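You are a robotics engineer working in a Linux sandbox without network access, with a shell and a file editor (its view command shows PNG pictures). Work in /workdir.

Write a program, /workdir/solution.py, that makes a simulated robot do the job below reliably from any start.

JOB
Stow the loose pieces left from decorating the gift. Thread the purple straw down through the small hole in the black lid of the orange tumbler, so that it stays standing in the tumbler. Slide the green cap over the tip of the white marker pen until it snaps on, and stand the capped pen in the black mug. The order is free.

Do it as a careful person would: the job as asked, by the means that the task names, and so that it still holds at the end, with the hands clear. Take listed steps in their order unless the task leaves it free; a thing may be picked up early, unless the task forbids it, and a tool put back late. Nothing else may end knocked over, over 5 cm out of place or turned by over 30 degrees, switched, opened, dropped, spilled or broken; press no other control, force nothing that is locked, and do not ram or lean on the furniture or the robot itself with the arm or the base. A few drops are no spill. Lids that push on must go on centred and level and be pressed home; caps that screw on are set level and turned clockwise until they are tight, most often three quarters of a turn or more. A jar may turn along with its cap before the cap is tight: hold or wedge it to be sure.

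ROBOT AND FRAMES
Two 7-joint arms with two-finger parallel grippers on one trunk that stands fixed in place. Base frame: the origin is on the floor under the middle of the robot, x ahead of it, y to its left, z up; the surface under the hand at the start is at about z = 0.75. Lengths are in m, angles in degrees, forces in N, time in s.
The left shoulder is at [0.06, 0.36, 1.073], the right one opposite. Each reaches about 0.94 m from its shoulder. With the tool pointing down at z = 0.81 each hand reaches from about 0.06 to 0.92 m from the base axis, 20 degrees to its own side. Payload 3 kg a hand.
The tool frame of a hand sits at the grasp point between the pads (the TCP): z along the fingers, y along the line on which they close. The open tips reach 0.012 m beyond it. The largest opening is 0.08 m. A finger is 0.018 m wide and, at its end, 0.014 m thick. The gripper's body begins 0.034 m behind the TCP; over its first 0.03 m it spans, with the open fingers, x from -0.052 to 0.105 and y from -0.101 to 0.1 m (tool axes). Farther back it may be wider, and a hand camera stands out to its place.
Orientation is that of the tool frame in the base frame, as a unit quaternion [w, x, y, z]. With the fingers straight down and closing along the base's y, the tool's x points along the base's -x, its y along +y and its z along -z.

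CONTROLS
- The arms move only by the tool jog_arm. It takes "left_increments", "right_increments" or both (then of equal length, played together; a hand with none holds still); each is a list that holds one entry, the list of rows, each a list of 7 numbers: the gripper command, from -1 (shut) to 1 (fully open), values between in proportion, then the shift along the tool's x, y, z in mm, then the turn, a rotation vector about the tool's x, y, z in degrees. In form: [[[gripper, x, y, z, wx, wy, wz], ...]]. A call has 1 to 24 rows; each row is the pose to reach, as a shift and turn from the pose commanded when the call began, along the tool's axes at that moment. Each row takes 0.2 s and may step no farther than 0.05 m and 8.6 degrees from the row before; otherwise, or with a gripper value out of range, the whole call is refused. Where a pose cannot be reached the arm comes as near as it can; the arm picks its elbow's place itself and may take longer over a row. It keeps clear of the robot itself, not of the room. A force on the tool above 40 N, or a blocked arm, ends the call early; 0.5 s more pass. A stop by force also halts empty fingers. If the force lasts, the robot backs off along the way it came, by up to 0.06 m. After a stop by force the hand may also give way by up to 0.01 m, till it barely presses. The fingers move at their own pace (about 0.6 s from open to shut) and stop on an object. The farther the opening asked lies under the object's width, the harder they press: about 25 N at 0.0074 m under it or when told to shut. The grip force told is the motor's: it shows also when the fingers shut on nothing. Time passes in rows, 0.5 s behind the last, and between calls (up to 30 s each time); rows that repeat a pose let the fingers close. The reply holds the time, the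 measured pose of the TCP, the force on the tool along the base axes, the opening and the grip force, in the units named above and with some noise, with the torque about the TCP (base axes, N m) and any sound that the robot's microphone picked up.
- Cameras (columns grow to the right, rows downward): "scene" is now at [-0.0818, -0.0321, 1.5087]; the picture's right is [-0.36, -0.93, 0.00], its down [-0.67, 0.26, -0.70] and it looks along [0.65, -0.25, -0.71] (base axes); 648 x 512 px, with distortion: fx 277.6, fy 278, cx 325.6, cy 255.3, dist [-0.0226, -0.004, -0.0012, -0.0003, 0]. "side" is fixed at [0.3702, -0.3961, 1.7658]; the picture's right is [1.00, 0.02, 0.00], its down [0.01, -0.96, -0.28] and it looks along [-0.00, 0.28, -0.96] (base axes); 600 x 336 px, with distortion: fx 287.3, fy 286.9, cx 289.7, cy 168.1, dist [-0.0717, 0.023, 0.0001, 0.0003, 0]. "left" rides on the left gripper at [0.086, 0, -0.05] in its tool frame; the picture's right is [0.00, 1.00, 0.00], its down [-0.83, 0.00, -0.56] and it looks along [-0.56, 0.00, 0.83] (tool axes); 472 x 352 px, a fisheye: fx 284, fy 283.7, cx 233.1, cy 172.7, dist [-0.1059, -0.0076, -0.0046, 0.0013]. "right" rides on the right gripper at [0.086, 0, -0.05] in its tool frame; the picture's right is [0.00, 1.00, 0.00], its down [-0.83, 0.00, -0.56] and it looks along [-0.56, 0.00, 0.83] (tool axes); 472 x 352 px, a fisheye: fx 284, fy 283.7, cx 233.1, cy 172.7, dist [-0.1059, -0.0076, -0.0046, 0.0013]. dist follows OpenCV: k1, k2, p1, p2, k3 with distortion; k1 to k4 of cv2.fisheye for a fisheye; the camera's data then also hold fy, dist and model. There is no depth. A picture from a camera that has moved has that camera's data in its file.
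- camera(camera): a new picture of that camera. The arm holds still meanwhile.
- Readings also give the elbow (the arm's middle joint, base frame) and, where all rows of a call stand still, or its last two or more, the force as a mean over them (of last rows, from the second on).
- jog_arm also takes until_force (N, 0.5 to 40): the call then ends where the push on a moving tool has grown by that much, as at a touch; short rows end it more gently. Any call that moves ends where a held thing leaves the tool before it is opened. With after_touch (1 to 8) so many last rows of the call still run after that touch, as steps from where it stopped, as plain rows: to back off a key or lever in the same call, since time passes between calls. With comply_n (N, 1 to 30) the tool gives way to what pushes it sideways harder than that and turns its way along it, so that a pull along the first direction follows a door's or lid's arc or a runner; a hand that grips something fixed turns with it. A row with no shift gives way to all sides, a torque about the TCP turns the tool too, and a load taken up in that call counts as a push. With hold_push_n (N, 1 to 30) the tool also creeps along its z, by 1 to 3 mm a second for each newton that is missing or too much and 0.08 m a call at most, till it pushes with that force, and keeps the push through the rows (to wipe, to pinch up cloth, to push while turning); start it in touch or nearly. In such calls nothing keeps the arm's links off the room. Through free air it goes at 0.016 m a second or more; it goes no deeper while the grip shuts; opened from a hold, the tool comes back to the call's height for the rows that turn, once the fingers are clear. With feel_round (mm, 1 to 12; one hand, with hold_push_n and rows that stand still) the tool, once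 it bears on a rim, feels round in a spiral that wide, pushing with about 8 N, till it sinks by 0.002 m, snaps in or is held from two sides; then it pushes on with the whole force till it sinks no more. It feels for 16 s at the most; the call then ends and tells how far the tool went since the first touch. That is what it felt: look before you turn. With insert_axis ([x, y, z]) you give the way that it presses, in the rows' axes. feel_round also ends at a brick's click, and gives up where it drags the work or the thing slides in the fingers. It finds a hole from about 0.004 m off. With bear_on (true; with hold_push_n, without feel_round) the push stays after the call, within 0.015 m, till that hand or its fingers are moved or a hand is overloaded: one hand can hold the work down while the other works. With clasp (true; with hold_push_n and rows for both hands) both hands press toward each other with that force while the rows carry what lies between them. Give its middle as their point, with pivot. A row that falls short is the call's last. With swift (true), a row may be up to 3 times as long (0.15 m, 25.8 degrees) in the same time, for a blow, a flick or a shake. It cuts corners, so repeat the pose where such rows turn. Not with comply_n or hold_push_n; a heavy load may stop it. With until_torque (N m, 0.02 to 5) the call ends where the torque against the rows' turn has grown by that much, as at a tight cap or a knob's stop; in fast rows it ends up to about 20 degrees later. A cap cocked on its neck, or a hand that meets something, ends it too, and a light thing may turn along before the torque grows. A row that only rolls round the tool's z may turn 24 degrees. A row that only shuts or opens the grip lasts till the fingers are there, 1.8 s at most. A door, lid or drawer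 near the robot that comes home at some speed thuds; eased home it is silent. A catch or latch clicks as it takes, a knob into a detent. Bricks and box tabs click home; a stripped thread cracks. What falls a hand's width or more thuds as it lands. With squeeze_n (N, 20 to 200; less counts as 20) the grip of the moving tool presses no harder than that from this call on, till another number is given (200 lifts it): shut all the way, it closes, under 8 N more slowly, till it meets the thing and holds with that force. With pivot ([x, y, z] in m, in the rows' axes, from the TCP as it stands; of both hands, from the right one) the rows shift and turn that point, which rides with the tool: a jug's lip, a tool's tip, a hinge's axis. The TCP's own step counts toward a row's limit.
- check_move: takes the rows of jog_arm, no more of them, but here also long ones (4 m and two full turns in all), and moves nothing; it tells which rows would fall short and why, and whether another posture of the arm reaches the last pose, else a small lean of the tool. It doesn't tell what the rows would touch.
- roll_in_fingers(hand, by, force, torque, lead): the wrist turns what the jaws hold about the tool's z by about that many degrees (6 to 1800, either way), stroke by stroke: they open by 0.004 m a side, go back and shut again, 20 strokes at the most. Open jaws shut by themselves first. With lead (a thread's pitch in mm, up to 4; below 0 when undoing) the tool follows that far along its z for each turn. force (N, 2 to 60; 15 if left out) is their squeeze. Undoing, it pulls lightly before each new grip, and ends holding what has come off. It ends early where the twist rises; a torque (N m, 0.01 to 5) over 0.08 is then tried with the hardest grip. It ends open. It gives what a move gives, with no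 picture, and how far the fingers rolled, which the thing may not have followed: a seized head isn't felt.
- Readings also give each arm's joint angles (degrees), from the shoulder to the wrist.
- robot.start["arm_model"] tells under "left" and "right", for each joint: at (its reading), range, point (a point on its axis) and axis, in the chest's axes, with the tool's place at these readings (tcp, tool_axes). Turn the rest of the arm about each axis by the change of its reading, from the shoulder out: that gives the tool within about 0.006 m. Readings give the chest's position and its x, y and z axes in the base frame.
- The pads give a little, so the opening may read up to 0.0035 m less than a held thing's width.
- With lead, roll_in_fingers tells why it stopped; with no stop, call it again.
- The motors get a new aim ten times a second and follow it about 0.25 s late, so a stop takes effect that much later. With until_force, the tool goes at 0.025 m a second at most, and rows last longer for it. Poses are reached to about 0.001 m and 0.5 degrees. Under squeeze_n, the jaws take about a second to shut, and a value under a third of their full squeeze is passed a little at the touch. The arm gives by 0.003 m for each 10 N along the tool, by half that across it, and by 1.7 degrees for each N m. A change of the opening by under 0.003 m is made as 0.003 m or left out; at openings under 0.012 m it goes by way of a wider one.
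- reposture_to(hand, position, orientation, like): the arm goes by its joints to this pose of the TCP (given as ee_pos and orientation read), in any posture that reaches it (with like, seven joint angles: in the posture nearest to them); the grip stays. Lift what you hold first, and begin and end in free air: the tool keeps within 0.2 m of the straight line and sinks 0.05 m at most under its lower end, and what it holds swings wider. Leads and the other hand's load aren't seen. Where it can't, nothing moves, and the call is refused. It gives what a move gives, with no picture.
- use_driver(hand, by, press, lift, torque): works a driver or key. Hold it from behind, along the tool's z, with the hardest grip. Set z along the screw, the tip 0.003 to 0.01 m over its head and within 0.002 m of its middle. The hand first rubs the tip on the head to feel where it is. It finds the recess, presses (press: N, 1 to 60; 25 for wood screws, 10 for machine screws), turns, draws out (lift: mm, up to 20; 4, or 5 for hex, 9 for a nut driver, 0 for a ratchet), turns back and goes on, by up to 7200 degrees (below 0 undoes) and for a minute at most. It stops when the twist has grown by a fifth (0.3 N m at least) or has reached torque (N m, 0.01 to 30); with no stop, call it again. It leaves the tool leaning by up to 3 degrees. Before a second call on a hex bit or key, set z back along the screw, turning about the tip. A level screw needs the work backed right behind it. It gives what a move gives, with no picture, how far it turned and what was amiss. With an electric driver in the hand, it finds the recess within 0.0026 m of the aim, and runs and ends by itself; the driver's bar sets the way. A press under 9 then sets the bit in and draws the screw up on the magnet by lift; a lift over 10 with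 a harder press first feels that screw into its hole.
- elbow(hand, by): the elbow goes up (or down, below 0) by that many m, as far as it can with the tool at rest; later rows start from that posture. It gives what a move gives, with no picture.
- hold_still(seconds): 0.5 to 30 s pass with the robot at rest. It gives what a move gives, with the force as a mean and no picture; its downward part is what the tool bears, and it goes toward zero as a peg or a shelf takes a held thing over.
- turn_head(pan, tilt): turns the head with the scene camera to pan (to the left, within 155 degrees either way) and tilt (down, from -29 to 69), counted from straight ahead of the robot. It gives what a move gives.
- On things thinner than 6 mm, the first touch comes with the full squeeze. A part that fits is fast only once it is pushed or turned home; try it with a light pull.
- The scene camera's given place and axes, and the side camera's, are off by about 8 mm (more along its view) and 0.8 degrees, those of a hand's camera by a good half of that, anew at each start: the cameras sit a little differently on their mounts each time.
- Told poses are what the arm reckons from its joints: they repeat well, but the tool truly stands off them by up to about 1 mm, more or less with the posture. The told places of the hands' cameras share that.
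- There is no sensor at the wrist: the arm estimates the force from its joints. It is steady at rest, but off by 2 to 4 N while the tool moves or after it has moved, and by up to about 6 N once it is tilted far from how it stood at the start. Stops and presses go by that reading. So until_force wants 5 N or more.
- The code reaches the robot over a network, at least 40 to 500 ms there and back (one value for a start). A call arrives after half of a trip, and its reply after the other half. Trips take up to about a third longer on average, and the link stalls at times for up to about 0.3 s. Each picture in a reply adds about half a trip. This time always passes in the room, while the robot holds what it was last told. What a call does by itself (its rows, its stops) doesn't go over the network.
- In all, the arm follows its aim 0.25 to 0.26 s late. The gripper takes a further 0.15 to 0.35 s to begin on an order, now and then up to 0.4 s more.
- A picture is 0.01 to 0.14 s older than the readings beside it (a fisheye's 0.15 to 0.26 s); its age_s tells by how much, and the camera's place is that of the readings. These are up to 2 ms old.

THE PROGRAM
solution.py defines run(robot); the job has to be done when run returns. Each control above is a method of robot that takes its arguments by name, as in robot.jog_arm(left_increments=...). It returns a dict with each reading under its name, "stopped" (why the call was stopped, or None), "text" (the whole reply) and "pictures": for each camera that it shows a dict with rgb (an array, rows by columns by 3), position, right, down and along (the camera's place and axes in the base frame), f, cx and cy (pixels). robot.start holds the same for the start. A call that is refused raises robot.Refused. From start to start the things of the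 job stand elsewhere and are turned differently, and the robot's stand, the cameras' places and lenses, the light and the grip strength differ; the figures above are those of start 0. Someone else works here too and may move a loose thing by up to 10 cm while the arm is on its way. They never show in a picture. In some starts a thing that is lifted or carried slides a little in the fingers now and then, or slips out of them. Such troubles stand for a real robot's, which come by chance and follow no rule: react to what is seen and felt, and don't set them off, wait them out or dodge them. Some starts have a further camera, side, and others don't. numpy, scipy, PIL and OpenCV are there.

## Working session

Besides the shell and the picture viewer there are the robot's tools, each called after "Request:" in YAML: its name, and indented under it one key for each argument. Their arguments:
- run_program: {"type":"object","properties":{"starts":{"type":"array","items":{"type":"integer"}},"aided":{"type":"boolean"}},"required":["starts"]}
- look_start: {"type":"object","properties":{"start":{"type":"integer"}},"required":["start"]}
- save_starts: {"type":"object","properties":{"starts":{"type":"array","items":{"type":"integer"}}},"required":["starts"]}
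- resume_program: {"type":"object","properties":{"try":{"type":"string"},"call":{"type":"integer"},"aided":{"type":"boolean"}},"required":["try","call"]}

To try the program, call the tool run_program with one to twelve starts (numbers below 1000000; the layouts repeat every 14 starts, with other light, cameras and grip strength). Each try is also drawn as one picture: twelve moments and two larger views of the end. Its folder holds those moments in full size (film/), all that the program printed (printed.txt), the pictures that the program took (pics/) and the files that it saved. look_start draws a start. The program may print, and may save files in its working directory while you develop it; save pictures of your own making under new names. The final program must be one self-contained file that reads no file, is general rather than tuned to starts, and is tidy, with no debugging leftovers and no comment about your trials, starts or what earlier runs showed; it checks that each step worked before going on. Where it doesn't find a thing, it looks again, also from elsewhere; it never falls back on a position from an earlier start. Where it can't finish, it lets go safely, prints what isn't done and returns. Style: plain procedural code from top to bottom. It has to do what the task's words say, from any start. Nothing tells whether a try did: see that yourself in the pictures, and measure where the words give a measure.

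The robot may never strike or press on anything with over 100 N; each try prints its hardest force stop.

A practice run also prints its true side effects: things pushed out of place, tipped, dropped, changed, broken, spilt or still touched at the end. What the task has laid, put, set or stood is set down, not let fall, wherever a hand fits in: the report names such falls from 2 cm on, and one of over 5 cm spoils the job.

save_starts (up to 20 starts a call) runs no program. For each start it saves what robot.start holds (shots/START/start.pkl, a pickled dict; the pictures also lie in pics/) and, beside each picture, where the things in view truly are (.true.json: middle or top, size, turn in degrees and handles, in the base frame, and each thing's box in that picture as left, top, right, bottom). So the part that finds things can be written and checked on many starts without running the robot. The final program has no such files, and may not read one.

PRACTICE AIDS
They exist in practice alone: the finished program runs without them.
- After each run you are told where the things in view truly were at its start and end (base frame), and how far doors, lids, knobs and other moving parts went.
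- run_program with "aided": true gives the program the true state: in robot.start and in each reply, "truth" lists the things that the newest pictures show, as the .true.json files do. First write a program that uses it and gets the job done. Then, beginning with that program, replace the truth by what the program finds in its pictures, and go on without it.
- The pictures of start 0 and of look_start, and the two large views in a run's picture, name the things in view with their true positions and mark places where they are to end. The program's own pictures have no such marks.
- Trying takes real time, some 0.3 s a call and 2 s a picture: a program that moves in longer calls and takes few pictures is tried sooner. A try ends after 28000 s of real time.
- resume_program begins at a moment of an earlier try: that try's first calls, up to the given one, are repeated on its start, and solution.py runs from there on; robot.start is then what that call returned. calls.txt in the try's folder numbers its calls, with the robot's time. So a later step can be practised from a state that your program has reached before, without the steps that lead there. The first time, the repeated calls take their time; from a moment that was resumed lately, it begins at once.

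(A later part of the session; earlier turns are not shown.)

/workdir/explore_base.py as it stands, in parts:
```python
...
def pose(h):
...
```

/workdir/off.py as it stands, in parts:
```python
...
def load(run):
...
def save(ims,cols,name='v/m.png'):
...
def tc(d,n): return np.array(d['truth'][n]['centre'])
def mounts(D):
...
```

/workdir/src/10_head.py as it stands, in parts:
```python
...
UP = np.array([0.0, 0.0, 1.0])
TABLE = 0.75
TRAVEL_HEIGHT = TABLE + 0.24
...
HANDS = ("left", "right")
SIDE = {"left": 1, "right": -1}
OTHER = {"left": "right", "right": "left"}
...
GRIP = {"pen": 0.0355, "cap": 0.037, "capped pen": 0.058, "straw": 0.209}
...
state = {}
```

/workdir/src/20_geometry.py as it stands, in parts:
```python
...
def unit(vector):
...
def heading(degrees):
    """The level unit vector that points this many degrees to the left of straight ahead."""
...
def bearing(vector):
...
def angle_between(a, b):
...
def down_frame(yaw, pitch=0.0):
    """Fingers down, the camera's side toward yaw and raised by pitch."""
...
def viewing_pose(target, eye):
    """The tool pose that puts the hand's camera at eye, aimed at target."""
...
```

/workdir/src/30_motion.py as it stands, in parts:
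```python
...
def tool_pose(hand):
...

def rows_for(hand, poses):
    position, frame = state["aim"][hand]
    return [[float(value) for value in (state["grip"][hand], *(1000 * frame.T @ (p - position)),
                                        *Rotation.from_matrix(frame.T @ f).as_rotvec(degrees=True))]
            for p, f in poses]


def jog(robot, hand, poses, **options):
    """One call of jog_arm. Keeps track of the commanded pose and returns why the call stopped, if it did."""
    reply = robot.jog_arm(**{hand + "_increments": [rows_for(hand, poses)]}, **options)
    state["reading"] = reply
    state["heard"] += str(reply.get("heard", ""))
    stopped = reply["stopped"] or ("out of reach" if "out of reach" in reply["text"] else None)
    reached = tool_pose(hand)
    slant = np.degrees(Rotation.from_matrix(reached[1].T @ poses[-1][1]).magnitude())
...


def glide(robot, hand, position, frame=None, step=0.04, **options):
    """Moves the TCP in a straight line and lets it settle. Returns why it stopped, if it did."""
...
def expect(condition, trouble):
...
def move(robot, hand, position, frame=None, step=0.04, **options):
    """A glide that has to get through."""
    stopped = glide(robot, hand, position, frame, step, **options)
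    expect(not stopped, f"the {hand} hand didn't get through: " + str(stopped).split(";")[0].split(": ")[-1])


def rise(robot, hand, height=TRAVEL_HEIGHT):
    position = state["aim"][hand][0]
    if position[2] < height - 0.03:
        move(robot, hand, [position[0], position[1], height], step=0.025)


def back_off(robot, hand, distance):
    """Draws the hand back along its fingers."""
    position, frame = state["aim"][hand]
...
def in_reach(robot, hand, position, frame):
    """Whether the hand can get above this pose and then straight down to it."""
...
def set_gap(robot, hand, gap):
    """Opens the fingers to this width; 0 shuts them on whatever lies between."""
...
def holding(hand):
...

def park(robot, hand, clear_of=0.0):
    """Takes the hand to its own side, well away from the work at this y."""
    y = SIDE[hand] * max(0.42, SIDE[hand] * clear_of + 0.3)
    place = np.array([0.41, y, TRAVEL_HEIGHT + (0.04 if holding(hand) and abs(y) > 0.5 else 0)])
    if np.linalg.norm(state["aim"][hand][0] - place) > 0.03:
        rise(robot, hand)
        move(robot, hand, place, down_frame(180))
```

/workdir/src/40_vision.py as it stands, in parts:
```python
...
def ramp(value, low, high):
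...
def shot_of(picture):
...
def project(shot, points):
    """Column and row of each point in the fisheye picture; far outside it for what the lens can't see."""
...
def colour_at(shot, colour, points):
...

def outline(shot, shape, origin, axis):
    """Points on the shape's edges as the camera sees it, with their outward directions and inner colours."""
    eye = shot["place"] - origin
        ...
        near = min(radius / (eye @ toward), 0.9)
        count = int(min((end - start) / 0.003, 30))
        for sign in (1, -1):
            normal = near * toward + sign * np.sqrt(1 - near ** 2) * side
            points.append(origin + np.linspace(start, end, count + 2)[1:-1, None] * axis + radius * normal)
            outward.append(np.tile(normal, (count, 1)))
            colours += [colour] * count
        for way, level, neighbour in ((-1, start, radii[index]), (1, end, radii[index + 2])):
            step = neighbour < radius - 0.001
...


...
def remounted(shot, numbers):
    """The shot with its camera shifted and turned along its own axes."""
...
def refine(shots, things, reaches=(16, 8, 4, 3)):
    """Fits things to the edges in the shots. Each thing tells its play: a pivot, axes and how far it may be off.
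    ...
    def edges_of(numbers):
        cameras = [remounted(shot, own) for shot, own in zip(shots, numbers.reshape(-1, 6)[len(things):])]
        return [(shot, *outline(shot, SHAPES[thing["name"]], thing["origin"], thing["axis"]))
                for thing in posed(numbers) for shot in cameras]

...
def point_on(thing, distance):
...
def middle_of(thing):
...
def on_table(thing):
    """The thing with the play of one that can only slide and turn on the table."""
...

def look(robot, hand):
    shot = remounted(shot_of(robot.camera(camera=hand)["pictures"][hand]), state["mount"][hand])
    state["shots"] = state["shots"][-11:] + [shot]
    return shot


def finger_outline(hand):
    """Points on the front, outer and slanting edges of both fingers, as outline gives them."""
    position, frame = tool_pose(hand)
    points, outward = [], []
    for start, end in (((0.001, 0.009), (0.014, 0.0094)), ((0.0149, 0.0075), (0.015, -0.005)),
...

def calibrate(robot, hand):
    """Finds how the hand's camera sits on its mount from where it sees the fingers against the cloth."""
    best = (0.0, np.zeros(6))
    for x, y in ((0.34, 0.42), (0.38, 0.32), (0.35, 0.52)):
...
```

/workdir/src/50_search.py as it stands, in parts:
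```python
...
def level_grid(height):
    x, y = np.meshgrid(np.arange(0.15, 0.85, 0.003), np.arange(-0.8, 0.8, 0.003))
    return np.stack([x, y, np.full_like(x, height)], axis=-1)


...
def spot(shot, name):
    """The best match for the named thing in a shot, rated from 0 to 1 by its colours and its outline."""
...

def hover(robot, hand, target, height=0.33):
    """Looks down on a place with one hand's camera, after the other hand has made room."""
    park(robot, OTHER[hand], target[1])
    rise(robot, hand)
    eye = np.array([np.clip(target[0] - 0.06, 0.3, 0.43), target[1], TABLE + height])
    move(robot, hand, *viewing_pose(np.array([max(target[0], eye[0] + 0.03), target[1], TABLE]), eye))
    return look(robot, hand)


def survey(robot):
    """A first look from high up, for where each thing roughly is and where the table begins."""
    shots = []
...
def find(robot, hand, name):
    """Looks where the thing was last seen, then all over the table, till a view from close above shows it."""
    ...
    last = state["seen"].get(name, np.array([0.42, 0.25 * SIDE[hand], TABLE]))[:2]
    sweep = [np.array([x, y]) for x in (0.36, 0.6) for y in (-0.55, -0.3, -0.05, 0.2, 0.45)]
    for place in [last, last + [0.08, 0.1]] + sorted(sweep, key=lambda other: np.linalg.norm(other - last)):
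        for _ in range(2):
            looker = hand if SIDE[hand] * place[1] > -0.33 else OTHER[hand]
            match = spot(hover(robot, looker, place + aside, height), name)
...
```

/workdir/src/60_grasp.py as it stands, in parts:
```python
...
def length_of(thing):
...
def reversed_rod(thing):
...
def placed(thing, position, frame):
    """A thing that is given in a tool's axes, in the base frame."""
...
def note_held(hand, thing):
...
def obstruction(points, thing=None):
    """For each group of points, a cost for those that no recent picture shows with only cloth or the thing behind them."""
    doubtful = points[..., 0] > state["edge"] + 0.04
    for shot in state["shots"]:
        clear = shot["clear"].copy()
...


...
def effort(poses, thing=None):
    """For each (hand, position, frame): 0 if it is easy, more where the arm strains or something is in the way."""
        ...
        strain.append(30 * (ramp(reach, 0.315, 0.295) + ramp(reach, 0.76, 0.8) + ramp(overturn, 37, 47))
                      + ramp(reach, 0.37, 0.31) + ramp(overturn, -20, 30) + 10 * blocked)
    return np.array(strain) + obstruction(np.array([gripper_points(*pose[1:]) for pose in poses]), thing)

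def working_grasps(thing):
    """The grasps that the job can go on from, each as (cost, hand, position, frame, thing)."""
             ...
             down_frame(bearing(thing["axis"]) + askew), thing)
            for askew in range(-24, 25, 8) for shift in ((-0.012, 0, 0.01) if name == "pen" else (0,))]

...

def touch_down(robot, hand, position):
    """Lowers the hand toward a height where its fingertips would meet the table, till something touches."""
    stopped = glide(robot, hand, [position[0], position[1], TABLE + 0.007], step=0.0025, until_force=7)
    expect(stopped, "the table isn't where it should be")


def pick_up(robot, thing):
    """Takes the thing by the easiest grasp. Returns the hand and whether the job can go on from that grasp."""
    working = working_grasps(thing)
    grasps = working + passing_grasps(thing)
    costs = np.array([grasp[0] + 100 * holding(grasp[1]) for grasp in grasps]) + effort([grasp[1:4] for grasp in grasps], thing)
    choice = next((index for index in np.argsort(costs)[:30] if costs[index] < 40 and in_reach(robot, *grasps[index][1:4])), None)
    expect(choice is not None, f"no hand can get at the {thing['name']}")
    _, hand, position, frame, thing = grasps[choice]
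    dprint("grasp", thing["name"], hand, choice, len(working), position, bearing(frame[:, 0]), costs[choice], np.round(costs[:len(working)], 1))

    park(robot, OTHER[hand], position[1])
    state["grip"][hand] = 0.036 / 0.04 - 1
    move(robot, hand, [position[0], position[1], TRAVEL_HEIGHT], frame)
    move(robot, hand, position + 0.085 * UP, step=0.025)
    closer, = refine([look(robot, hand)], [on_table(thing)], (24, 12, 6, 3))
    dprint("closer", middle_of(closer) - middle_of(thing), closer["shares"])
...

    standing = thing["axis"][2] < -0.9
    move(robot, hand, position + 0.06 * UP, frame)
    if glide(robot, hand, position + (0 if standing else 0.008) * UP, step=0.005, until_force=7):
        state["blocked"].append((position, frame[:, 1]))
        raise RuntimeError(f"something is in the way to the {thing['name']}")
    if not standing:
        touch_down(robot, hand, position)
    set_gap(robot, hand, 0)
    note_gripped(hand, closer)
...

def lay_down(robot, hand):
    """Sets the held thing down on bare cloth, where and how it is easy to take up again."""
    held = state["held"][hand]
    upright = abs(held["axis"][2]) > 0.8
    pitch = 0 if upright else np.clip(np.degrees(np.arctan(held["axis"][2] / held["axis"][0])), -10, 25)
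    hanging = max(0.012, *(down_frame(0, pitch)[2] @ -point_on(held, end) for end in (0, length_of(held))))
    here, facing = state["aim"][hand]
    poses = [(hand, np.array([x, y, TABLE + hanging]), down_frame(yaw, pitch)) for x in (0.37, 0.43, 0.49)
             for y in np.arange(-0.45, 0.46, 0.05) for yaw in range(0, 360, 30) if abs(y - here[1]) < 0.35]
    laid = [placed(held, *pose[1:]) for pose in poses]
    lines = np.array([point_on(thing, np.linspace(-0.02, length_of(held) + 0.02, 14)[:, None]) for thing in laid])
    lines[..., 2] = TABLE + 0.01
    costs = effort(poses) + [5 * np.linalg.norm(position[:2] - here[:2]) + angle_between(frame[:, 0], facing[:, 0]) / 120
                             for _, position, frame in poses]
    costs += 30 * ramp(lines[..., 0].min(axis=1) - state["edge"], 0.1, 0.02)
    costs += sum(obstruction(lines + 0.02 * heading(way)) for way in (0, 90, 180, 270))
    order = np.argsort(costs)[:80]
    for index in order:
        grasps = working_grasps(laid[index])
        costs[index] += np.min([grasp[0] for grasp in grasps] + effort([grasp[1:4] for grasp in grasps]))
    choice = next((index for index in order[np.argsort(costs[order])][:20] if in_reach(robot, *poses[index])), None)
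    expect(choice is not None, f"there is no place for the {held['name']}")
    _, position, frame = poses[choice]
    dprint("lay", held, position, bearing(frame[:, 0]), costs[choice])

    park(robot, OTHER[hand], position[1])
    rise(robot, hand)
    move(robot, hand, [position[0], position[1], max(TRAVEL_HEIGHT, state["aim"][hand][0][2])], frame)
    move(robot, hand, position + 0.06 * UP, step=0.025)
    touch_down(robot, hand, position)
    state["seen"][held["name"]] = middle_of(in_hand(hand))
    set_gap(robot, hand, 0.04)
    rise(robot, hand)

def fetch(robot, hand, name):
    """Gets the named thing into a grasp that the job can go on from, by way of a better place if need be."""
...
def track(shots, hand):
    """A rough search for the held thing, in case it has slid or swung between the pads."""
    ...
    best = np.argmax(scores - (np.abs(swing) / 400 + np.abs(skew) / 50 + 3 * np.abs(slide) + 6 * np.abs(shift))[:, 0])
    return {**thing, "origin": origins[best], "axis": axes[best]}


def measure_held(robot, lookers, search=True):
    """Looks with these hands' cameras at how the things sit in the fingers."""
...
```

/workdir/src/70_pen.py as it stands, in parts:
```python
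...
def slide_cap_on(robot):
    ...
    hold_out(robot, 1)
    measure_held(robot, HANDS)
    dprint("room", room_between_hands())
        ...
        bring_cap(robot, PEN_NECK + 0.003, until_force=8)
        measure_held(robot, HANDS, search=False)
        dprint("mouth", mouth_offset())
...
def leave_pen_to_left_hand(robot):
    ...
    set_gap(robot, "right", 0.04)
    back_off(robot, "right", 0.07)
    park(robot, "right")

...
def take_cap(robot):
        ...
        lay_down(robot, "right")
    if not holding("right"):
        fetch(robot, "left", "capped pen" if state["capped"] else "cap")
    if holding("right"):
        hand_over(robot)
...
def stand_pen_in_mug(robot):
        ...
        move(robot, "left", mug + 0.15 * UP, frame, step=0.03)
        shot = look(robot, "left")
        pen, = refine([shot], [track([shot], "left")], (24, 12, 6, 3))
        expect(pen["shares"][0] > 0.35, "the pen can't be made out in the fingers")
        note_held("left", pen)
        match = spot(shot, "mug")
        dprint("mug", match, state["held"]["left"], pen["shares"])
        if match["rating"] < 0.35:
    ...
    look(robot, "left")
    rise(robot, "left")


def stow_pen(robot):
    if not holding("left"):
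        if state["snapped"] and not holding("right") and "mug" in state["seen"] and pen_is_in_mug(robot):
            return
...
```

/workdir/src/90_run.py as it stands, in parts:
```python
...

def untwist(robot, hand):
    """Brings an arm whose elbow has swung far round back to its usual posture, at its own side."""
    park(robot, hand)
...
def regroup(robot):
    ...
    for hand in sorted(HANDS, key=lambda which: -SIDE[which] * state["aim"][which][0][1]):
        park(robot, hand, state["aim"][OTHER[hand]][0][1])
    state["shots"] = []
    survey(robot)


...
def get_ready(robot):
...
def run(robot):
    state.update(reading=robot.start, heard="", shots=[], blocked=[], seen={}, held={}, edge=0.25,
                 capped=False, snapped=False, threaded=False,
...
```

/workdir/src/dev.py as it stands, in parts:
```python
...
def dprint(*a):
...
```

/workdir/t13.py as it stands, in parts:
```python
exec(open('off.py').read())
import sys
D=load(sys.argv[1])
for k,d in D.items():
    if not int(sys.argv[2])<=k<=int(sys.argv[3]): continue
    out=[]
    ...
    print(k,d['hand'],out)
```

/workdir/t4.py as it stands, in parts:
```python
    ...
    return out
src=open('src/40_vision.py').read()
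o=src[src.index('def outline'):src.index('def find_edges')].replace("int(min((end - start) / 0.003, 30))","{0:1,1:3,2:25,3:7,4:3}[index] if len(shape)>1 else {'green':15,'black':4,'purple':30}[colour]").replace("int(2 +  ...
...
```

View /workdir/v/m.png

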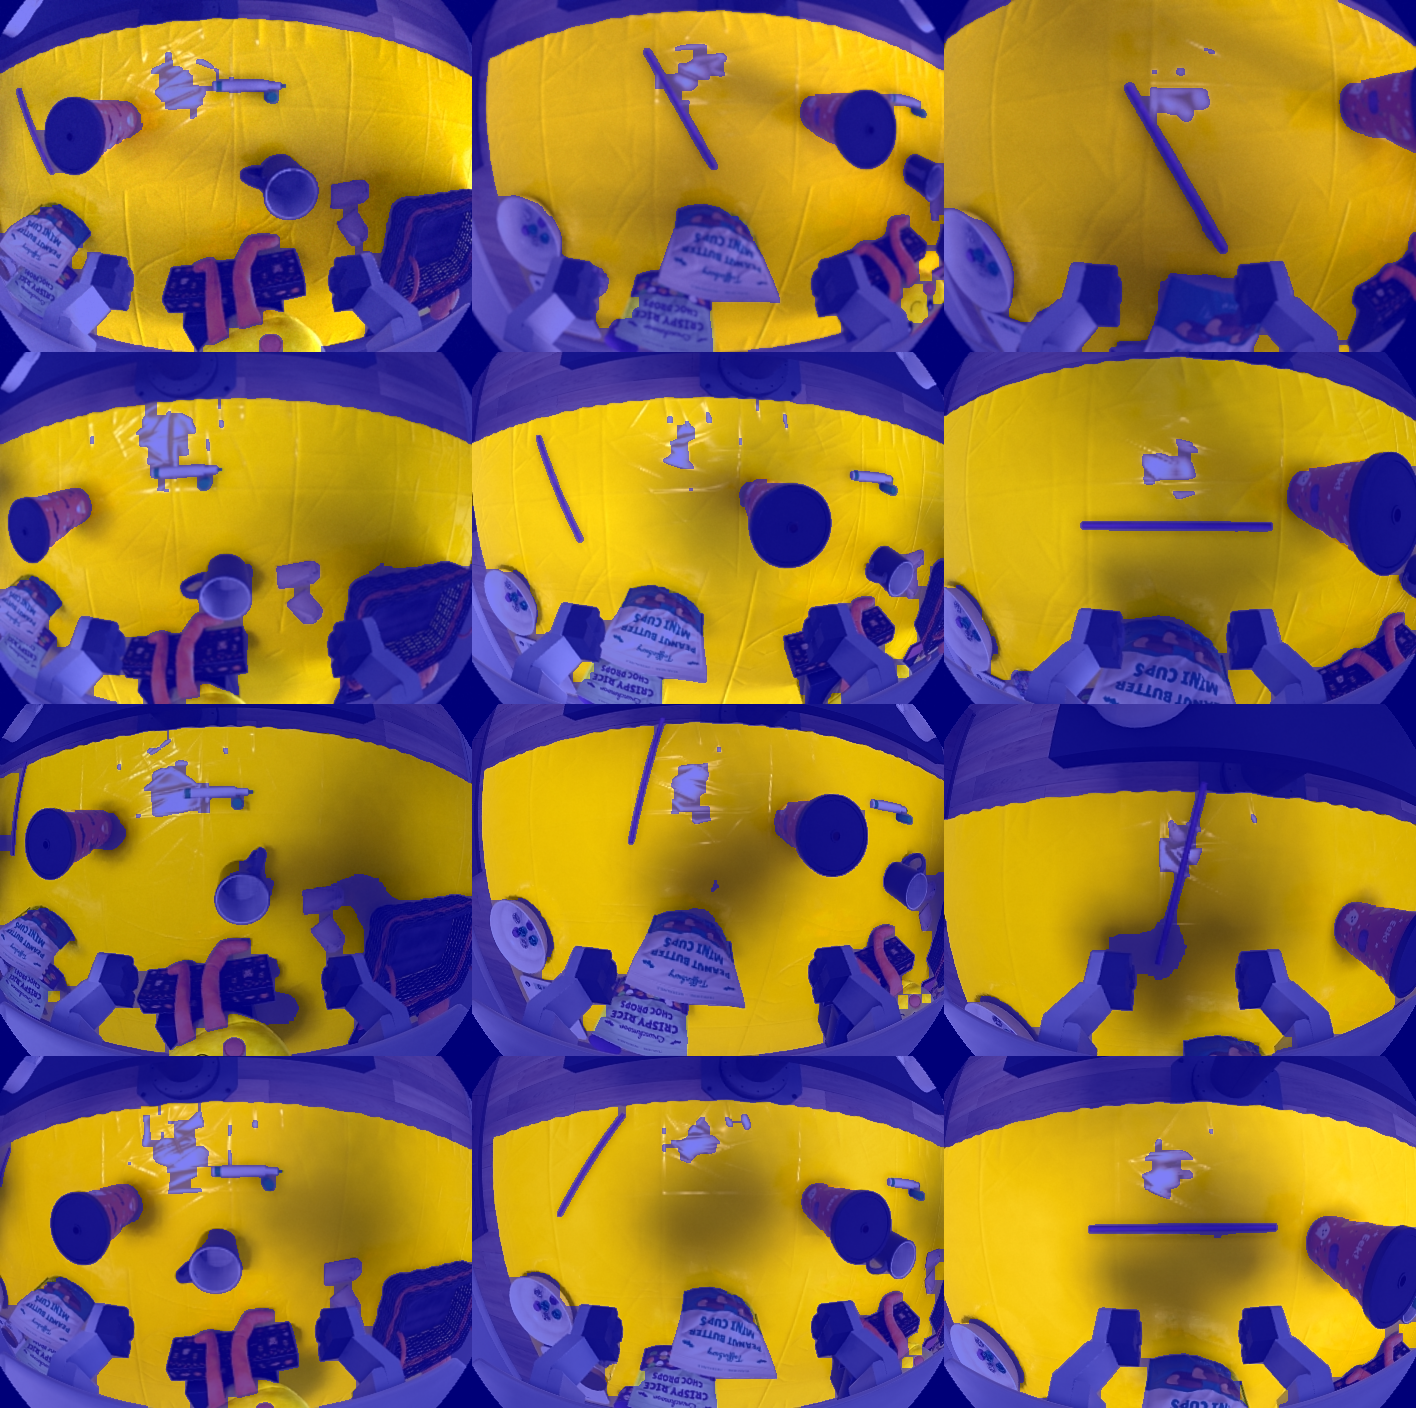

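```bash
cd /workdir && python3 - <<'E'
import pickle,numpy as np
C=pickle.load(open('runs/010_start2/calls.pkl','rb'))
for i,(n,kw,r) in enumerate(C[17:50],17):
    if 'left_finger_gap' in r: print(i,n,[k[0] for k in kw if 'incr' in k],r['clock'],r['left_ee_pos'],r['left_finger_gap'],r['left_grip_force'],r.get('heard'),(r['stopped'] or '')[:60])
E
python3 t13.py 010_start0 10 70 | cut -c1-120; grep -h "gap" runs/010_start0/log.txt | sed -n 10,30p | cut -c1-100
```

```text
17 jog_arm ['l'] 28.4 [0.4173, 0.2595, 0.7883] 0.0359 0.1 None 
18 jog_arm ['l'] 30.2 [0.4173, 0.2595, 0.7883] 0.0174 42.2 None 
19 jog_arm ['l'] 33.0 [0.4165, 0.2595, 0.9902] 0.0174 41.6 None 
20 jog_arm ['l'] 35.2 [0.4095, 0.528, 1.0302] 0.0174 42.1 None 
21 jog_arm ['r'] 39.5 [0.4095, 0.5279, 1.0302] 0.0174 41.8 None 
25 jog_arm ['l'] 42.1 [0.4095, 0.4828, 0.9897] 0.0174 41.8 None 
26 jog_arm ['r'] 45.2 [0.4094, 0.4832, 0.9898] 0.0174 42.0 None 
27 jog_arm ['r'] 47.3 [0.4094, 0.4831, 0.9899] 0.0174 42.0 None 
29 jog_arm ['r'] 48.8 [0.4094, 0.4832, 0.9899] 0.0174 41.8 None 
30 jog_arm ['r'] 51.9 [0.4094, 0.4831, 0.9899] 0.0174 41.9 None 
31 jog_arm ['r'] 53.8 [0.4094, 0.4832, 0.9899] 0.0174 41.6 None stopped in row 6 (right hand): the force on the tool changed
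32 jog_arm ['r'] 55.5 [0.4094, 0.4831, 0.9899] 0.0174 41.7 None 
33 jog_arm ['r'] 58.4 [0.4093, 0.4831, 0.9899] 0.0174 42.2 None 
35 jog_arm ['l'] 63.3 [0.4093, 0.6002, 1.0301] 0.0174 42.0 None 
36 jog_arm ['r'] 66.5 [0.4091, 0.6004, 1.0301] 0.0174 42.0 None 
37 jog_arm ['r'] 68.8 [0.4091, 0.6003, 1.0302] 0.0174 42.2 None 
38 jog_arm ['r'] 74.3 [0.409, 0.6002, 1.0302] 0.0174 42.3 None 
39 jog_arm ['r'] 75.7 [0.409, 0.6003, 1.0302] 0.0174 41.6 None stopped in row 4 (right hand): the force on the tool changed
40 jog_arm ['r'] 77.4 [0.4091, 0.6003, 1.0302] 0.0174 41.7 None 
41 jog_arm ['r'] 80.3 [0.4091, 0.6002, 1.0302] 0.0174 41.9 None 
42 jog_arm ['r'] 81.6 [0.4092, 0.6004, 1.0301] 0.0174 41.8 None 
43 hold_still [] 83.3 [0.409, 0.6003, 1.0302] 0.0174 42.3 None 
44 jog_arm ['r'] 84.2 [0.409, 0.6002, 1.03] 0.0174 41.8 None 
45 jog_arm ['r'] 85.2 [0.4092, 0.6004, 1.0301] 0.0096 0.1 None 
46 hold_still [] 86.9 [0.4091, 0.6003, 1.0302] 0.0 32.6 thud, thud 
47 jog_arm ['l'] 88.6 [0.4091, 0.6003, 1.0302] 0.04 0.1 None 
48 jog_arm ['r'] 89.5 [0.409, 0.6002, 1.0302] 0.04 0.1 None 
49 jog_arm ['r'] 94.4 [0.4091, 0.6002, 1.0301] 0.04 0.1 None 
11 left ['left [-94.5  -0.7 205.1] tilt 0 gap 0.0799', 'right [  9.7 550.4 229.9] tilt 90 gap 0.0799']
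15 left ['left [ -2.3  -0.2 100.4] tilt 0 gap 0.0362', 'right [  8.6 550.3 229.9] tilt 90 gap 0.0799']
22 right ['left [-1.5 -0.6 26. ] tilt 0 gap 0.0167', 'right [-99.1   0.6 218.5] tilt 90 gap 0.0799']
26 right ['left [-1.4 -0.6 26. ] tilt 0 gap 0.0167', 'right [24.1 -1.1 89.1] tilt 90 gap 0.0358']
35 left ['left [-1.3 -0.4 29.6] tilt 45 gap 0.0167', 'right [23.8 -0.8  3.7] tilt 46 gap 0.0153']
36 right ['left [-1.3 -0.4 29.6] tilt 45 gap 0.0167', 'right [23.8 -0.8  3.7] tilt 46 gap 0.0153']
39 left ['left [-2.2 -0.2 29.9] tilt 46 gap 0.0167', 'right [23.9 -0.7  3.6] tilt 46 gap 0.0153']
40 right ['left [-2.2 -0.2 29.9] tilt 46 gap 0.0167', 'right [23.9 -0.7  3.6] tilt 46 gap 0.0153']
43 left ['left [-1.3 -0.2 29.3] tilt 46 gap 0.0167', 'right [23.9 -0.7  3.6] tilt 46 gap 0.0153']
44 right ['left [-1.3 -0.2 29.3] tilt 46 gap 0.0167', 'right [23.9 -0.7  3.6] tilt 46 gap 0.0153']
46 left ['left [-1.5 -0.4 29.7] tilt 46 gap 0.0167', 'right [23.9 -0.8  3.6] tilt 46 gap 0.0153']
47 right ['left [-1.5 -0.4 29.7] tilt 46 gap 0.0167', 'right [23.9 -0.8  3.6] tilt 46 gap 0.0153']
58 left ['left [-2.2  0.2 29.2] tilt 2 gap 0.0167', 'right [-176.2  607.    75.9] tilt 2 gap 0.0403']
63 left ['left [-67.   -1.7  29.5] tilt 0 gap 0.0599', 'right [-173.7  607.8  172.9] tilt 0 gap 0.0403']
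66 left ['left [-118.8  -72.   172.6] tilt 0 gap 0.0599', 'right [-173.7  607.8  173. ] tilt 0 gap 0.0403']
68 left ['left [-118.7   68.5  172.7] tilt 0 gap 0.0599', 'right [-173.9  608.   172.9] tilt 0 gap 0.0403']
  #16 26.1 l 13 [0.416, 0.1597, 0.7881] F [-2.1, -1.6, 3.9] gap 0.0362 [ 14  16  12 153 -14  12  55]
  #17 27.9 l 3 [0.4157, 0.1598, 0.7878] F [-0.7, -0.5, 3.2] gap 0.0169 [ 15  16  11 153 -15  12  56]
  #18 30.4 l 10 [0.4158, 0.1596, 0.9902] F [-0.8, 0.3, 2.0] gap 0.0167 [ 12 -18  18 150   7  47  39]
  #19 32.7 l 8 [0.4096, 0.429, 0.9899] F [0.1, -2.2, 2.9] gap 0.0167 [ -3 -28  -9 159  -6  48  -7]  
  #20 36.3 r 15 [0.3964, 0.1282, 0.9979] F [-1.0, -0.7, -1.2] gap 0.0799 [ 26  23  27 101   9  74  4
  #22 41.2 r 14 [0.399, 0.105, 0.9897] F [-1.1, -1.3, -2.3] gap 0.0358 [122  32 -75 116  36  60 119]
  #23 43.2 r 7 [0.4002, 0.1049, 0.8471] F [-0.4, -1.6, -0.9] gap 0.0358 [111  45 -59 118  53  49 109
  #25 44.5 r 2 [0.3996, 0.1046, 0.8225] F [-1.2, -1.6, 1.0] gap 0.0358 [109  47 -56 117  56  48 108]
  #26 47.5 r 12 [0.4003, 0.1048, 0.7703] F [-1.8, -0.5, 1.1] gap 0.0358 [104  52 -50 115  60  44 105
  #27 49.2 r 7 [0.4004, 0.1045, 0.7623] F [-1.7, 0.2, 1.6] gap 0.0358 [104  53 -49 115  61  43 105] 
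  #28 50.8 r 3 [0.4004, 0.1046, 0.7623] F [-1.3, 0.4, 1.3] gap 0.0157 [104  53 -49 115  61  43 105] 
  #29 53.5 r 11 [0.4005, 0.1046, 0.9903] F [-0.5, -1.5, -2.6] gap 0.0153 [125  39 -80 116  43  64 11
  #30 55.7 r 8 [0.4319, 0.1008, 0.9801] F [-2.7, -1.9, -0.8] gap 0.0153 [112  18 -67 130  90  42  69
  #31 56.7 r 2 [0.4318, 0.1006, 0.9498] F [-2.3, -2.5, 0.5] gap 0.0153 [108  23 -63 129  96  45  64]
  #32 58.9 l 8 [0.4308, 0.2343, 1.0846] F [0.7, -0.9, 2.7] gap 0.0167 [ 21 -30 -18 152  42  61 -18] 
  #35 62.5 l 4 [0.4311, 0.2145, 1.0544] F [-1.1, -0.8, 4.2] gap 0.0167 [ 24 -26 -18 153  46  58 -22]
  #36 64.0 l 5 [0.4318, 0.2038, 1.0446] F [-1.1, -1.3, 3.4] gap 0.0167 [ 25 -25 -18 153  49  56 -22]
  #39 67.3 l 4 [0.4333, 0.2127, 1.052] F [0.3, -2.8, 2.9] gap 0.0167 [ 24 -21 -20 148  44  66 -21] {
  #40 68.6 l 4 [0.4331, 0.205, 1.0453] F [-0.8, -1.9, 4.2] gap 0.0167 [ 25 -20 -19 148  45  64 -22] 
  #43 70.9 l 4 [0.4326, 0.1977, 1.0374] F [0.9, -1.2, 2.6] gap 0.0167 [ 26 -22 -18 152  49  58 -23] 
  #46 72.7 l 2 [0.4339, 0.1963, 1.0362] F [1.9, -1.5, 3.6] gap 0.0167 [ 26 -22 -18 152  49  58 -23] 
```

```bash
cd /workdir && cat > t16.py <<'E'
exec(open('off.py').read())
D=load('010_start2'); M=mounts(D); ims=[]
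for k in (51,53,57):
    d=D[k]; sh=remounted(shot_of(d['pic']),M['left']); c=tc(d,'marker cap'); u,v=project(sh,c).astype(int); print(u,v,sh['place'],c)
    im=cv2.copyMakeBorder(sh['rgb'][:,:,::-1].astype('uint8'),70,70,70,70,0)[v:v+140,u:u+140]
    ims.append(cv2.resize(im,None,fx=3.4,fy=3.4,interpolation=cv2.INTER_CUBIC))
save(ims,3)
E
python3 t16.py
```

```text
383 175 [0.3427 0.5965 1.0763] [0.403 0.798 0.759]
233 180 [0.3363 0.7958 1.0768] [0.403 0.798 0.759]
237 167 [0.4037 0.71   0.8921] [0.403 0.798 0.759]
```

View /workdir/v/m.png

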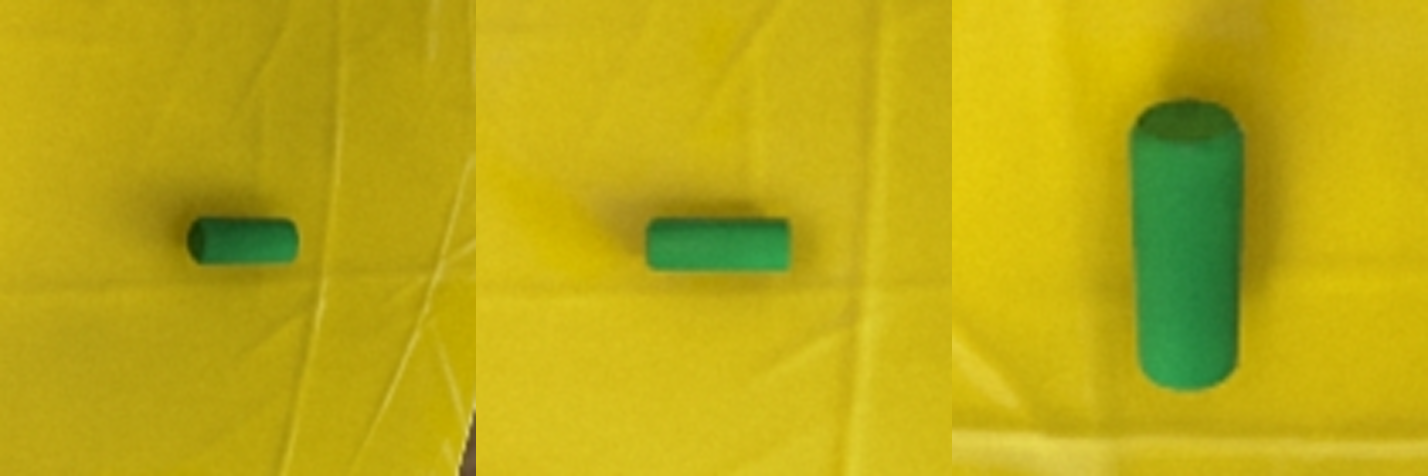

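```bash
cd /workdir && cat > ed.py <<'E'
def sub(p,a,b):
    p='src/'+p; s=open(p).read(); assert s.count(a)==1,(p,a,s.count(a)); open(p,'w').write(s.replace(a,b))
def redo(p,name,new):
    """replace the whole top-level function"""
    import re
    p='src/'+p; s=open(p).read(); a=s.index('def '+name+'(')
    m=re.search(r'\n\n\n(def |# ---)',s[a:]); b=a+m.start() if m else len(s.rstrip('\n'))
    open(p,'w').write(s[:a]+new.strip('\n')+s[b:] if new else s[:a]+s[b:].lstrip('\n'))
E
python3 - <<'E'
from ed import *
redo('30_motion.py','rows_for','''
def rows_for(hand, poses):
    position, frame = state["aim"][hand]
    rows, turn = [], np.zeros(3)
    for place, axes in poses:
        short = Rotation.from_matrix(frame.T @ axes).as_rotvec(degrees=True)
        turn = min(short, short - 360 * unit(short), key=lambda way: np.linalg.norm(way - turn))
        rows.append([float(value) for value in (state["grip"][hand], *(1000 * frame.T @ (place - position)), *turn)])
    return rows
''')
sub('30_motion.py','''    stopped = reply["stopped"] or ("out of reach" if "out of reach" in reply["text"] else None)
''','''    stopped = "out of reach" if "out of reach" in reply["text"] else None
    if reply["stopped"]:
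        stopped = reply["stopped"].split(";")[0].split(": ")[-1]
''')
sub('30_motion.py','''didn't get through: " + str(stopped).split(";")[0].split(": ")[-1])''','''didn't get through ({stopped})")''')
redo('30_motion.py','rise','''
def rise(robot, hand, height=TRAVEL_HEIGHT):
    """Straight up to this height, or as near to it as the arm reaches."""
    position = state["aim"][hand][0]
    if position[2] < height - 0.02:
        stopped = glide(robot, hand, [position[0], position[1], height], step=0.025)
        expect(stopped in (None, "out of reach"), f"the {hand} hand couldn't rise ({stopped})")
''')
redo('30_motion.py','park','''
def park(robot, hand, clear_of=0.0):
    """Takes the hand to its own side, well over the table and well away from the work at this y."""
    y = SIDE[hand] * max(0.42, SIDE[hand] * clear_of + 0.3)
    place = np.array([np.clip(state["edge"] + 0.17, 0.41, 0.5), y, TRAVEL_HEIGHT])
    if np.linalg.norm(state["aim"][hand][0] - place) > 0.03:
        rise(robot, hand)
        move(robot, hand, place, down_frame(180))
''')
# vision
sub('40_vision.py','''def outline(shot, shape, origin, axis):
    """Points on the shape's edges as the camera sees it, with their outward directions and inner colours."""''','''def outline(shot, shape, origin, axis, gripped=np.inf):
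    """Points on the shape's edges as the camera sees it, with their outward directions and inner colours.

    The stretch that lies between the pads, at the distance gripped, is left out."""''')
sub('40_vision.py','''        count = int(min((end - start) / 0.003, 30))
''','''        levels = np.linspace(start, end, int(min((end - start) / 0.003, 30)) + 2)[1:-1]
        levels = levels[np.abs(levels - gripped) > 0.016]
''')
sub('40_vision.py','''            points.append(origin + np.linspace(start, end, count + 2)[1:-1, None] * axis + radius * normal)
            outward.append(np.tile(normal, (count, 1)))
            colours += [colour] * count
''','''            points.append(origin + levels[:, None] * axis + radius * normal)
            outward.append(np.tile(normal, (len(levels), 1)))
            colours += [colour] * len(levels)
''')
sub('40_vision.py','''thing["origin"], thing["axis"]))
                for thing in posed''','''thing["origin"], thing["axis"], thing.get("gripped", np.inf)))
                for thing in posed''')
redo('40_vision.py','look','''
def look(robot, hand):
    return remounted(shot_of(robot.camera(camera=hand)["pictures"][hand]), state["mount"][hand])


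def look_at_table(robot, hand):
    """A look that is also kept for judging where there is room."""
    state["views"].append(look(robot, hand))
    return state["views"][-1]
''')
sub('50_search.py','np.arange(-0.8, 0.8, 0.003)','np.arange(-0.95, 0.95, 0.003)')
redo('50_search.py','hover','''
def hover(robot, hand, target, height=0.33):
    """Looks down on a place with one hand's camera, after the other hand has made room."""
    if holding(hand) and state["held"][hand]["name"] == "capped pen":
        height = max(height, 0.45)
    park(robot, OTHER[hand], target[1])
    rise(robot, hand)
    eye = np.array([np.clip(target[0] - 0.06, 0.3, 0.43), np.clip(target[1], -0.8, 0.8), TABLE + height])
    move(robot, hand, *viewing_pose(np.array([max(target[0], eye[0] + 0.03), target[1], TABLE]), eye))
    return look_at_table(robot, hand)
''')
redo('50_search.py','survey','''
def survey(robot, names):
    """Fresh looks from high up, for where the named things roughly are and where the table begins."""
    state["views"] = []
    for y in (0.5, 0.2):
        for hand in HANDS:
            eye = np.array([0.36, y * SIDE[hand], TABLE + 0.47])
            move(robot, hand, *viewing_pose(eye + [0.14, 0, -0.47], eye))
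            look_at_table(robot, hand)
    for name in names:
        match = max((spot(shot, name) for shot in state["views"]), key=lambda found: found["rating"])
        if match["rating"] > 0.3:
            state["seen"][name] = middle_of(match)
    grid = level_grid(TABLE)
    state["edge"] = np.percentile(grid[sum(colour_at(shot, "clear", grid) for shot in state["views"]) > 0.9][:, 0], 1)
''')
sub('50_search.py','for y in (-0.55, -0.3, -0.05, 0.2, 0.45)]','for y in np.arange(-0.75, 0.76, 0.25)]')
sub('50_search.py','''SIDE[hand] * place[1] > -0.33 else''','''SIDE[hand] * place[1] > (-0.2 if not holding(OTHER[hand]) else -0.25) else''')
# grasp
redo('60_grasp.py','in_hand','''
def between_pads(hand, thing):
    """The thing with the play that the hand's flat pads leave it."""
    position, frame = tool_pose(hand)
    return {**thing, "play": (position, frame, [0.005, 0.001, 0.005, 0.015, 0.06, 0.015]),
            "gripped": (position - thing["origin"]) @ thing["axis"]}


def in_hand(hand):
    return between_pads(hand, placed(state["held"][hand], *tool_pose(hand)))
''')
sub('60_grasp.py','for shot in state["shots"]:','for shot in state["views"]:')
sub('60_grasp.py','ramp(reach, 0.37, 0.31) +','ramp(reach, 0.37, 0.31) + 2 * ramp(reach, 0.7, 0.78) +')
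sub('60_grasp.py','((-0.012, 0, 0.01) if name == "pen" else (0,))','((0, 0.008) if name == "pen" else (0,))')
redo('60_grasp.py','touch_down','''
def touch_down(robot, hand, position):
    """Comes down to just over the position, then creeps on till the fingertips or their load rest on the table."""
    if glide(robot, hand, position + 0.004 * UP, step=0.005, until_force=7):
        return state["aim"][hand][0][2] < position[2] + 0.007
    glide(robot, hand, position * [1, 1, 0] + (TABLE + 0.0113) * UP, step=0.001, until_force=7)
    return True


def first_in_reach(robot, poses, costs):
    """The index of the cheapest (hand, position, frame) that its arm can get to, with the other hand out of the way."""
    for index in np.argsort(costs)[:25]:
        hand, position, frame = poses[index]
        if costs[index] < 40:
            park(robot, OTHER[hand], position[1])
            if in_reach(robot, hand, position, frame):
                return index
    raise RuntimeError("there is no room for the hand")
''')
sub('60_grasp.py','''    costs = np.array([grasp[0] + 100 * holding(grasp[1]) for grasp in grasps]) + effort([grasp[1:4] for grasp in grasps], thing)
    choice = next((index for index in np.argsort(costs)[:30] if costs[index] < 40 and in_reach(robot, *grasps[index][1:4])), None)
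    expect(choice is not None, f"no hand can get at the {thing['name']}")
''','''    poses = [grasp[1:4] for grasp in grasps]
    costs = effort(poses, thing) + [cost + 100 * holding(hand) for cost, hand, *_ in grasps]
    choice = first_in_reach(robot, poses, costs)
''')
sub('60_grasp.py','''    park(robot, OTHER[hand], position[1])
    state["grip"][hand] = 0.036''','''    state["grip"][hand] = 0.036''')
sub('60_grasp.py','refine([look(robot, hand)], [on_table(thing)]','refine([look_at_table(robot, hand)], [on_table(thing)]')
sub('60_grasp.py','''    standing = thing["axis"][2] < -0.9
    move(robot, hand, position + 0.06 * UP, frame)
    if glide(robot, hand, position + (0 if standing else 0.008) * UP, step=0.005, until_force=7):
        state["blocked"].append((position, frame[:, 1]))
        raise RuntimeError(f"something is in the way to the {thing['name']}")
    if not standing:
        touch_down(robot, hand, position)
''','''    move(robot, hand, position + 0.075 * UP, frame)
    if thing["axis"][2] < -0.9:
        down = not glide(robot, hand, position, step=0.005, until_force=7)
    else:
        down = touch_down(robot, hand, position)
    if not down:
        state["blocked"].append((position, frame[:, 1]))
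    expect(down, f"something is in the way to the {thing['name']}")
''')
redo('60_grasp.py','lay_down','''
def lay_down(robot, hand):
    """Sets the held thing down on bare cloth, where and how it is easy to take up again."""
    held = state["held"][hand]
    upright = abs(held["axis"][2]) > 0.8
    pitch = 0 if upright else np.clip(np.degrees(np.arctan(held["axis"][2] / held["axis"][0])), -10, 25)
    hanging = max(0.012, *(down_frame(0, pitch)[2] @ -point_on(held, end) for end in (0, length_of(held))))
    here, facing = state["aim"][hand]
    poses = [(hand, np.array([state["edge"] + x, y, TABLE + hanging]), down_frame(yaw, pitch))
             for x in (0.08, 0.13, 0.18) for y in np.arange(-0.45, 0.46, 0.05) for yaw in range(0, 360, 30)
             if abs(y - np.clip(here[1], -0.3, 0.3)) < 0.3]
    laid = [placed(held, *pose[1:]) for pose in poses]
    lines = np.array([point_on(thing, np.linspace(-0.04, length_of(held) + 0.04, 20)[:, None]) for thing in laid])
    lines = lines * [1, 1, 0] + (TABLE + 0.012) * UP
    costs = effort(poses) + [5 * np.linalg.norm(position[:2] - here[:2]) + angle_between(frame[:, 0], facing[:, 0]) / 120
                             for _, position, frame in poses]
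    costs += 30 * ramp(lines[..., 0].min(axis=1) - state["edge"], 0.06, 0.0)
    costs += 2 * obstruction(np.hstack([lines + 0.02 * heading(way) for way in (0, 90, 180, 270)]))
    again = [grasp for thing in laid for grasp in sorted(working_grasps(thing), key=lambda grasp: grasp[0])[:2]]
    costs += (effort([grasp[1:4] for grasp in again]) + [grasp[0] for grasp in again]).reshape(-1, 2).min(axis=1)
    _, position, frame = poses[first_in_reach(robot, poses, costs - costs.min())]
    dprint("lay", held, position, bearing(frame[:, 0]), costs.min())

    rise(robot, hand)
    move(robot, hand, [position[0], position[1], max(TRAVEL_HEIGHT, state["aim"][hand][0][2])], frame)
    move(robot, hand, position + 0.09 * UP, step=0.025)
    if not touch_down(robot, hand, position) and state["aim"][hand][0][2] > position[2] + 0.02:
        state["blocked"].append((position, frame[:, 1]))
        raise RuntimeError(f"something is in the way of the {held['name']}")
    state["seen"][held["name"]] = middle_of(in_hand(hand))
    set_gap(robot, hand, 0.04)
    rise(robot, hand)
''')
sub('60_grasp.py','''    return {**thing, "origin": origins[best], "axis": axes[best]}
''','''    return between_pads(hand, {**thing, "origin": origins[best], "axis": axes[best]})


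def sight_held(shot, hand):
    """How the hand's own camera sees the held thing: where it was, unless another pose fits clearly better."""
    kept, = refine([shot], [in_hand(hand)], (12, 6, 3))
    found, = refine([shot], [track([shot], hand)], (24, 12, 6, 3))
    dprint("sight", hand, kept["shares"], found["shares"], np.linalg.norm(kept["origin"] - found["origin"]))
    thing = found if found["shares"][0] > kept["shares"][0] + 0.05 else kept
    expect(thing["shares"][0] > 0.3, f"the {thing['name']} can't be made out in the fingers")
    note_held(hand, thing)
''')
redo('60_grasp.py','measure_held','''
def measure_held(robot):
    """Looks with both hands' cameras at how the things sit in the fingers."""
    shots = {hand: look(robot, hand) for hand in HANDS}
    holders = [hand for hand in HANDS if holding(hand)]
    for hand in holders:
        sight_held(shots[hand], hand)
    for hand, thing in zip(holders, refine(list(shots.values()), [in_hand(hand) for hand in holders], (16, 8, 4, 3))):
        note_held(hand, thing)
        dprint("held", hand, state["held"][hand], thing["shares"])
''')
s=open('src/70_pen.py').read().replace('measure_held(robot, HANDS, search=False)','measure_held(robot)').replace('measure_held(robot, HANDS)','measure_held(robot)')
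open('src/70_pen.py','w').write(s)
sub('70_pen.py','''        pen, = refine([shot], [track([shot], "left")], (24, 12, 6, 3))
        expect(pen["shares"][0] > 0.35, "the pen can't be made out in the fingers")
        note_held("left", pen)
''','''        sight_held(shot, "left")
''')
sub('70_pen.py','''dprint("mug", match, state["held"]["left"], pen["shares"])''','''dprint("mug", match.get("origin"), match["rating"], state["held"]["left"])''')
sub('70_pen.py','''    look(robot, "left")
    rise(robot, "left")''','''    rise(robot, "left")''')
sub('70_pen.py','''def stow_pen(robot):
''','''def stow_pen(robot):
    survey(robot, ["lid", "mug"] + (["capped pen"] if state["capped"] else ["cap", "pen"]))
''')
sub('80_straw.py','''    if not holding("right"):
        untwist(robot, "right")
''','''    survey(robot, ["lid", "straw"])
    if not holding("right"):
''')
sub('90_run.py','''        park(robot, hand, state["aim"][OTHER[hand]][0][1])
    state["shots"] = []
    survey(robot)
''','''        untwist(robot, hand)
''')
sub('90_run.py','''        calibrate(robot, hand)
    survey(robot)
''','''        calibrate(robot, hand)
''')
sub('90_run.py','shots=[]','views=[]')
sub('70_pen.py','''    back_off(robot, "right", 0.07)
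    park(robot, "right")''','''    back_off(robot, "right", 0.07)
    untwist(robot, "right")''')
E
cat > src/s_mouth.py <<'E'


# ---- dev: lay the cap on its side and look at both ends
def _run(robot):
    state.update(reading=robot.start, heard="", views=[], blocked=[], seen={}, held={}, edge=0.25, capped=False, snapped=False, threaded=False,
                 grip={hand: 1.0 for hand in HANDS}, mount={hand: np.zeros(6) for hand in HANDS})
    state["aim"] = {hand: tool_pose(hand) for hand in HANDS}
    get_ready(robot); survey(robot,["lid","cap"]); fetch(robot,"left","cap")
    p=np.array([state["edge"]+0.14,state["seen"]["lid"][1]+0.42,0.99])
    move(robot,"left",p,down_frame(230,50)); move(robot,"left",[p[0],p[1],0.80],step=0.02); set_gap(robot,"left",0.04); rise(robot,"left")
    state["seen"]["cap"]=p
    th=find(robot,"left","cap"); dprint(th)
    for way in (th,reversed_rod(th)):
        f=down_frame(bearing(way["axis"])); q=point_on(way,GRIP["cap"])
        if not in_reach(robot,"left",q+0.05*UP,f): continue
        move(robot,"left",[q[0],q[1],0.93],f)
        for h in (0.089,0.05):
            move(robot,"left",q+h*UP); look(robot,"left")
        rise(robot,"left",0.93)
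E
./build.sh src/s_mouth.py
```

```text
(no output)
```

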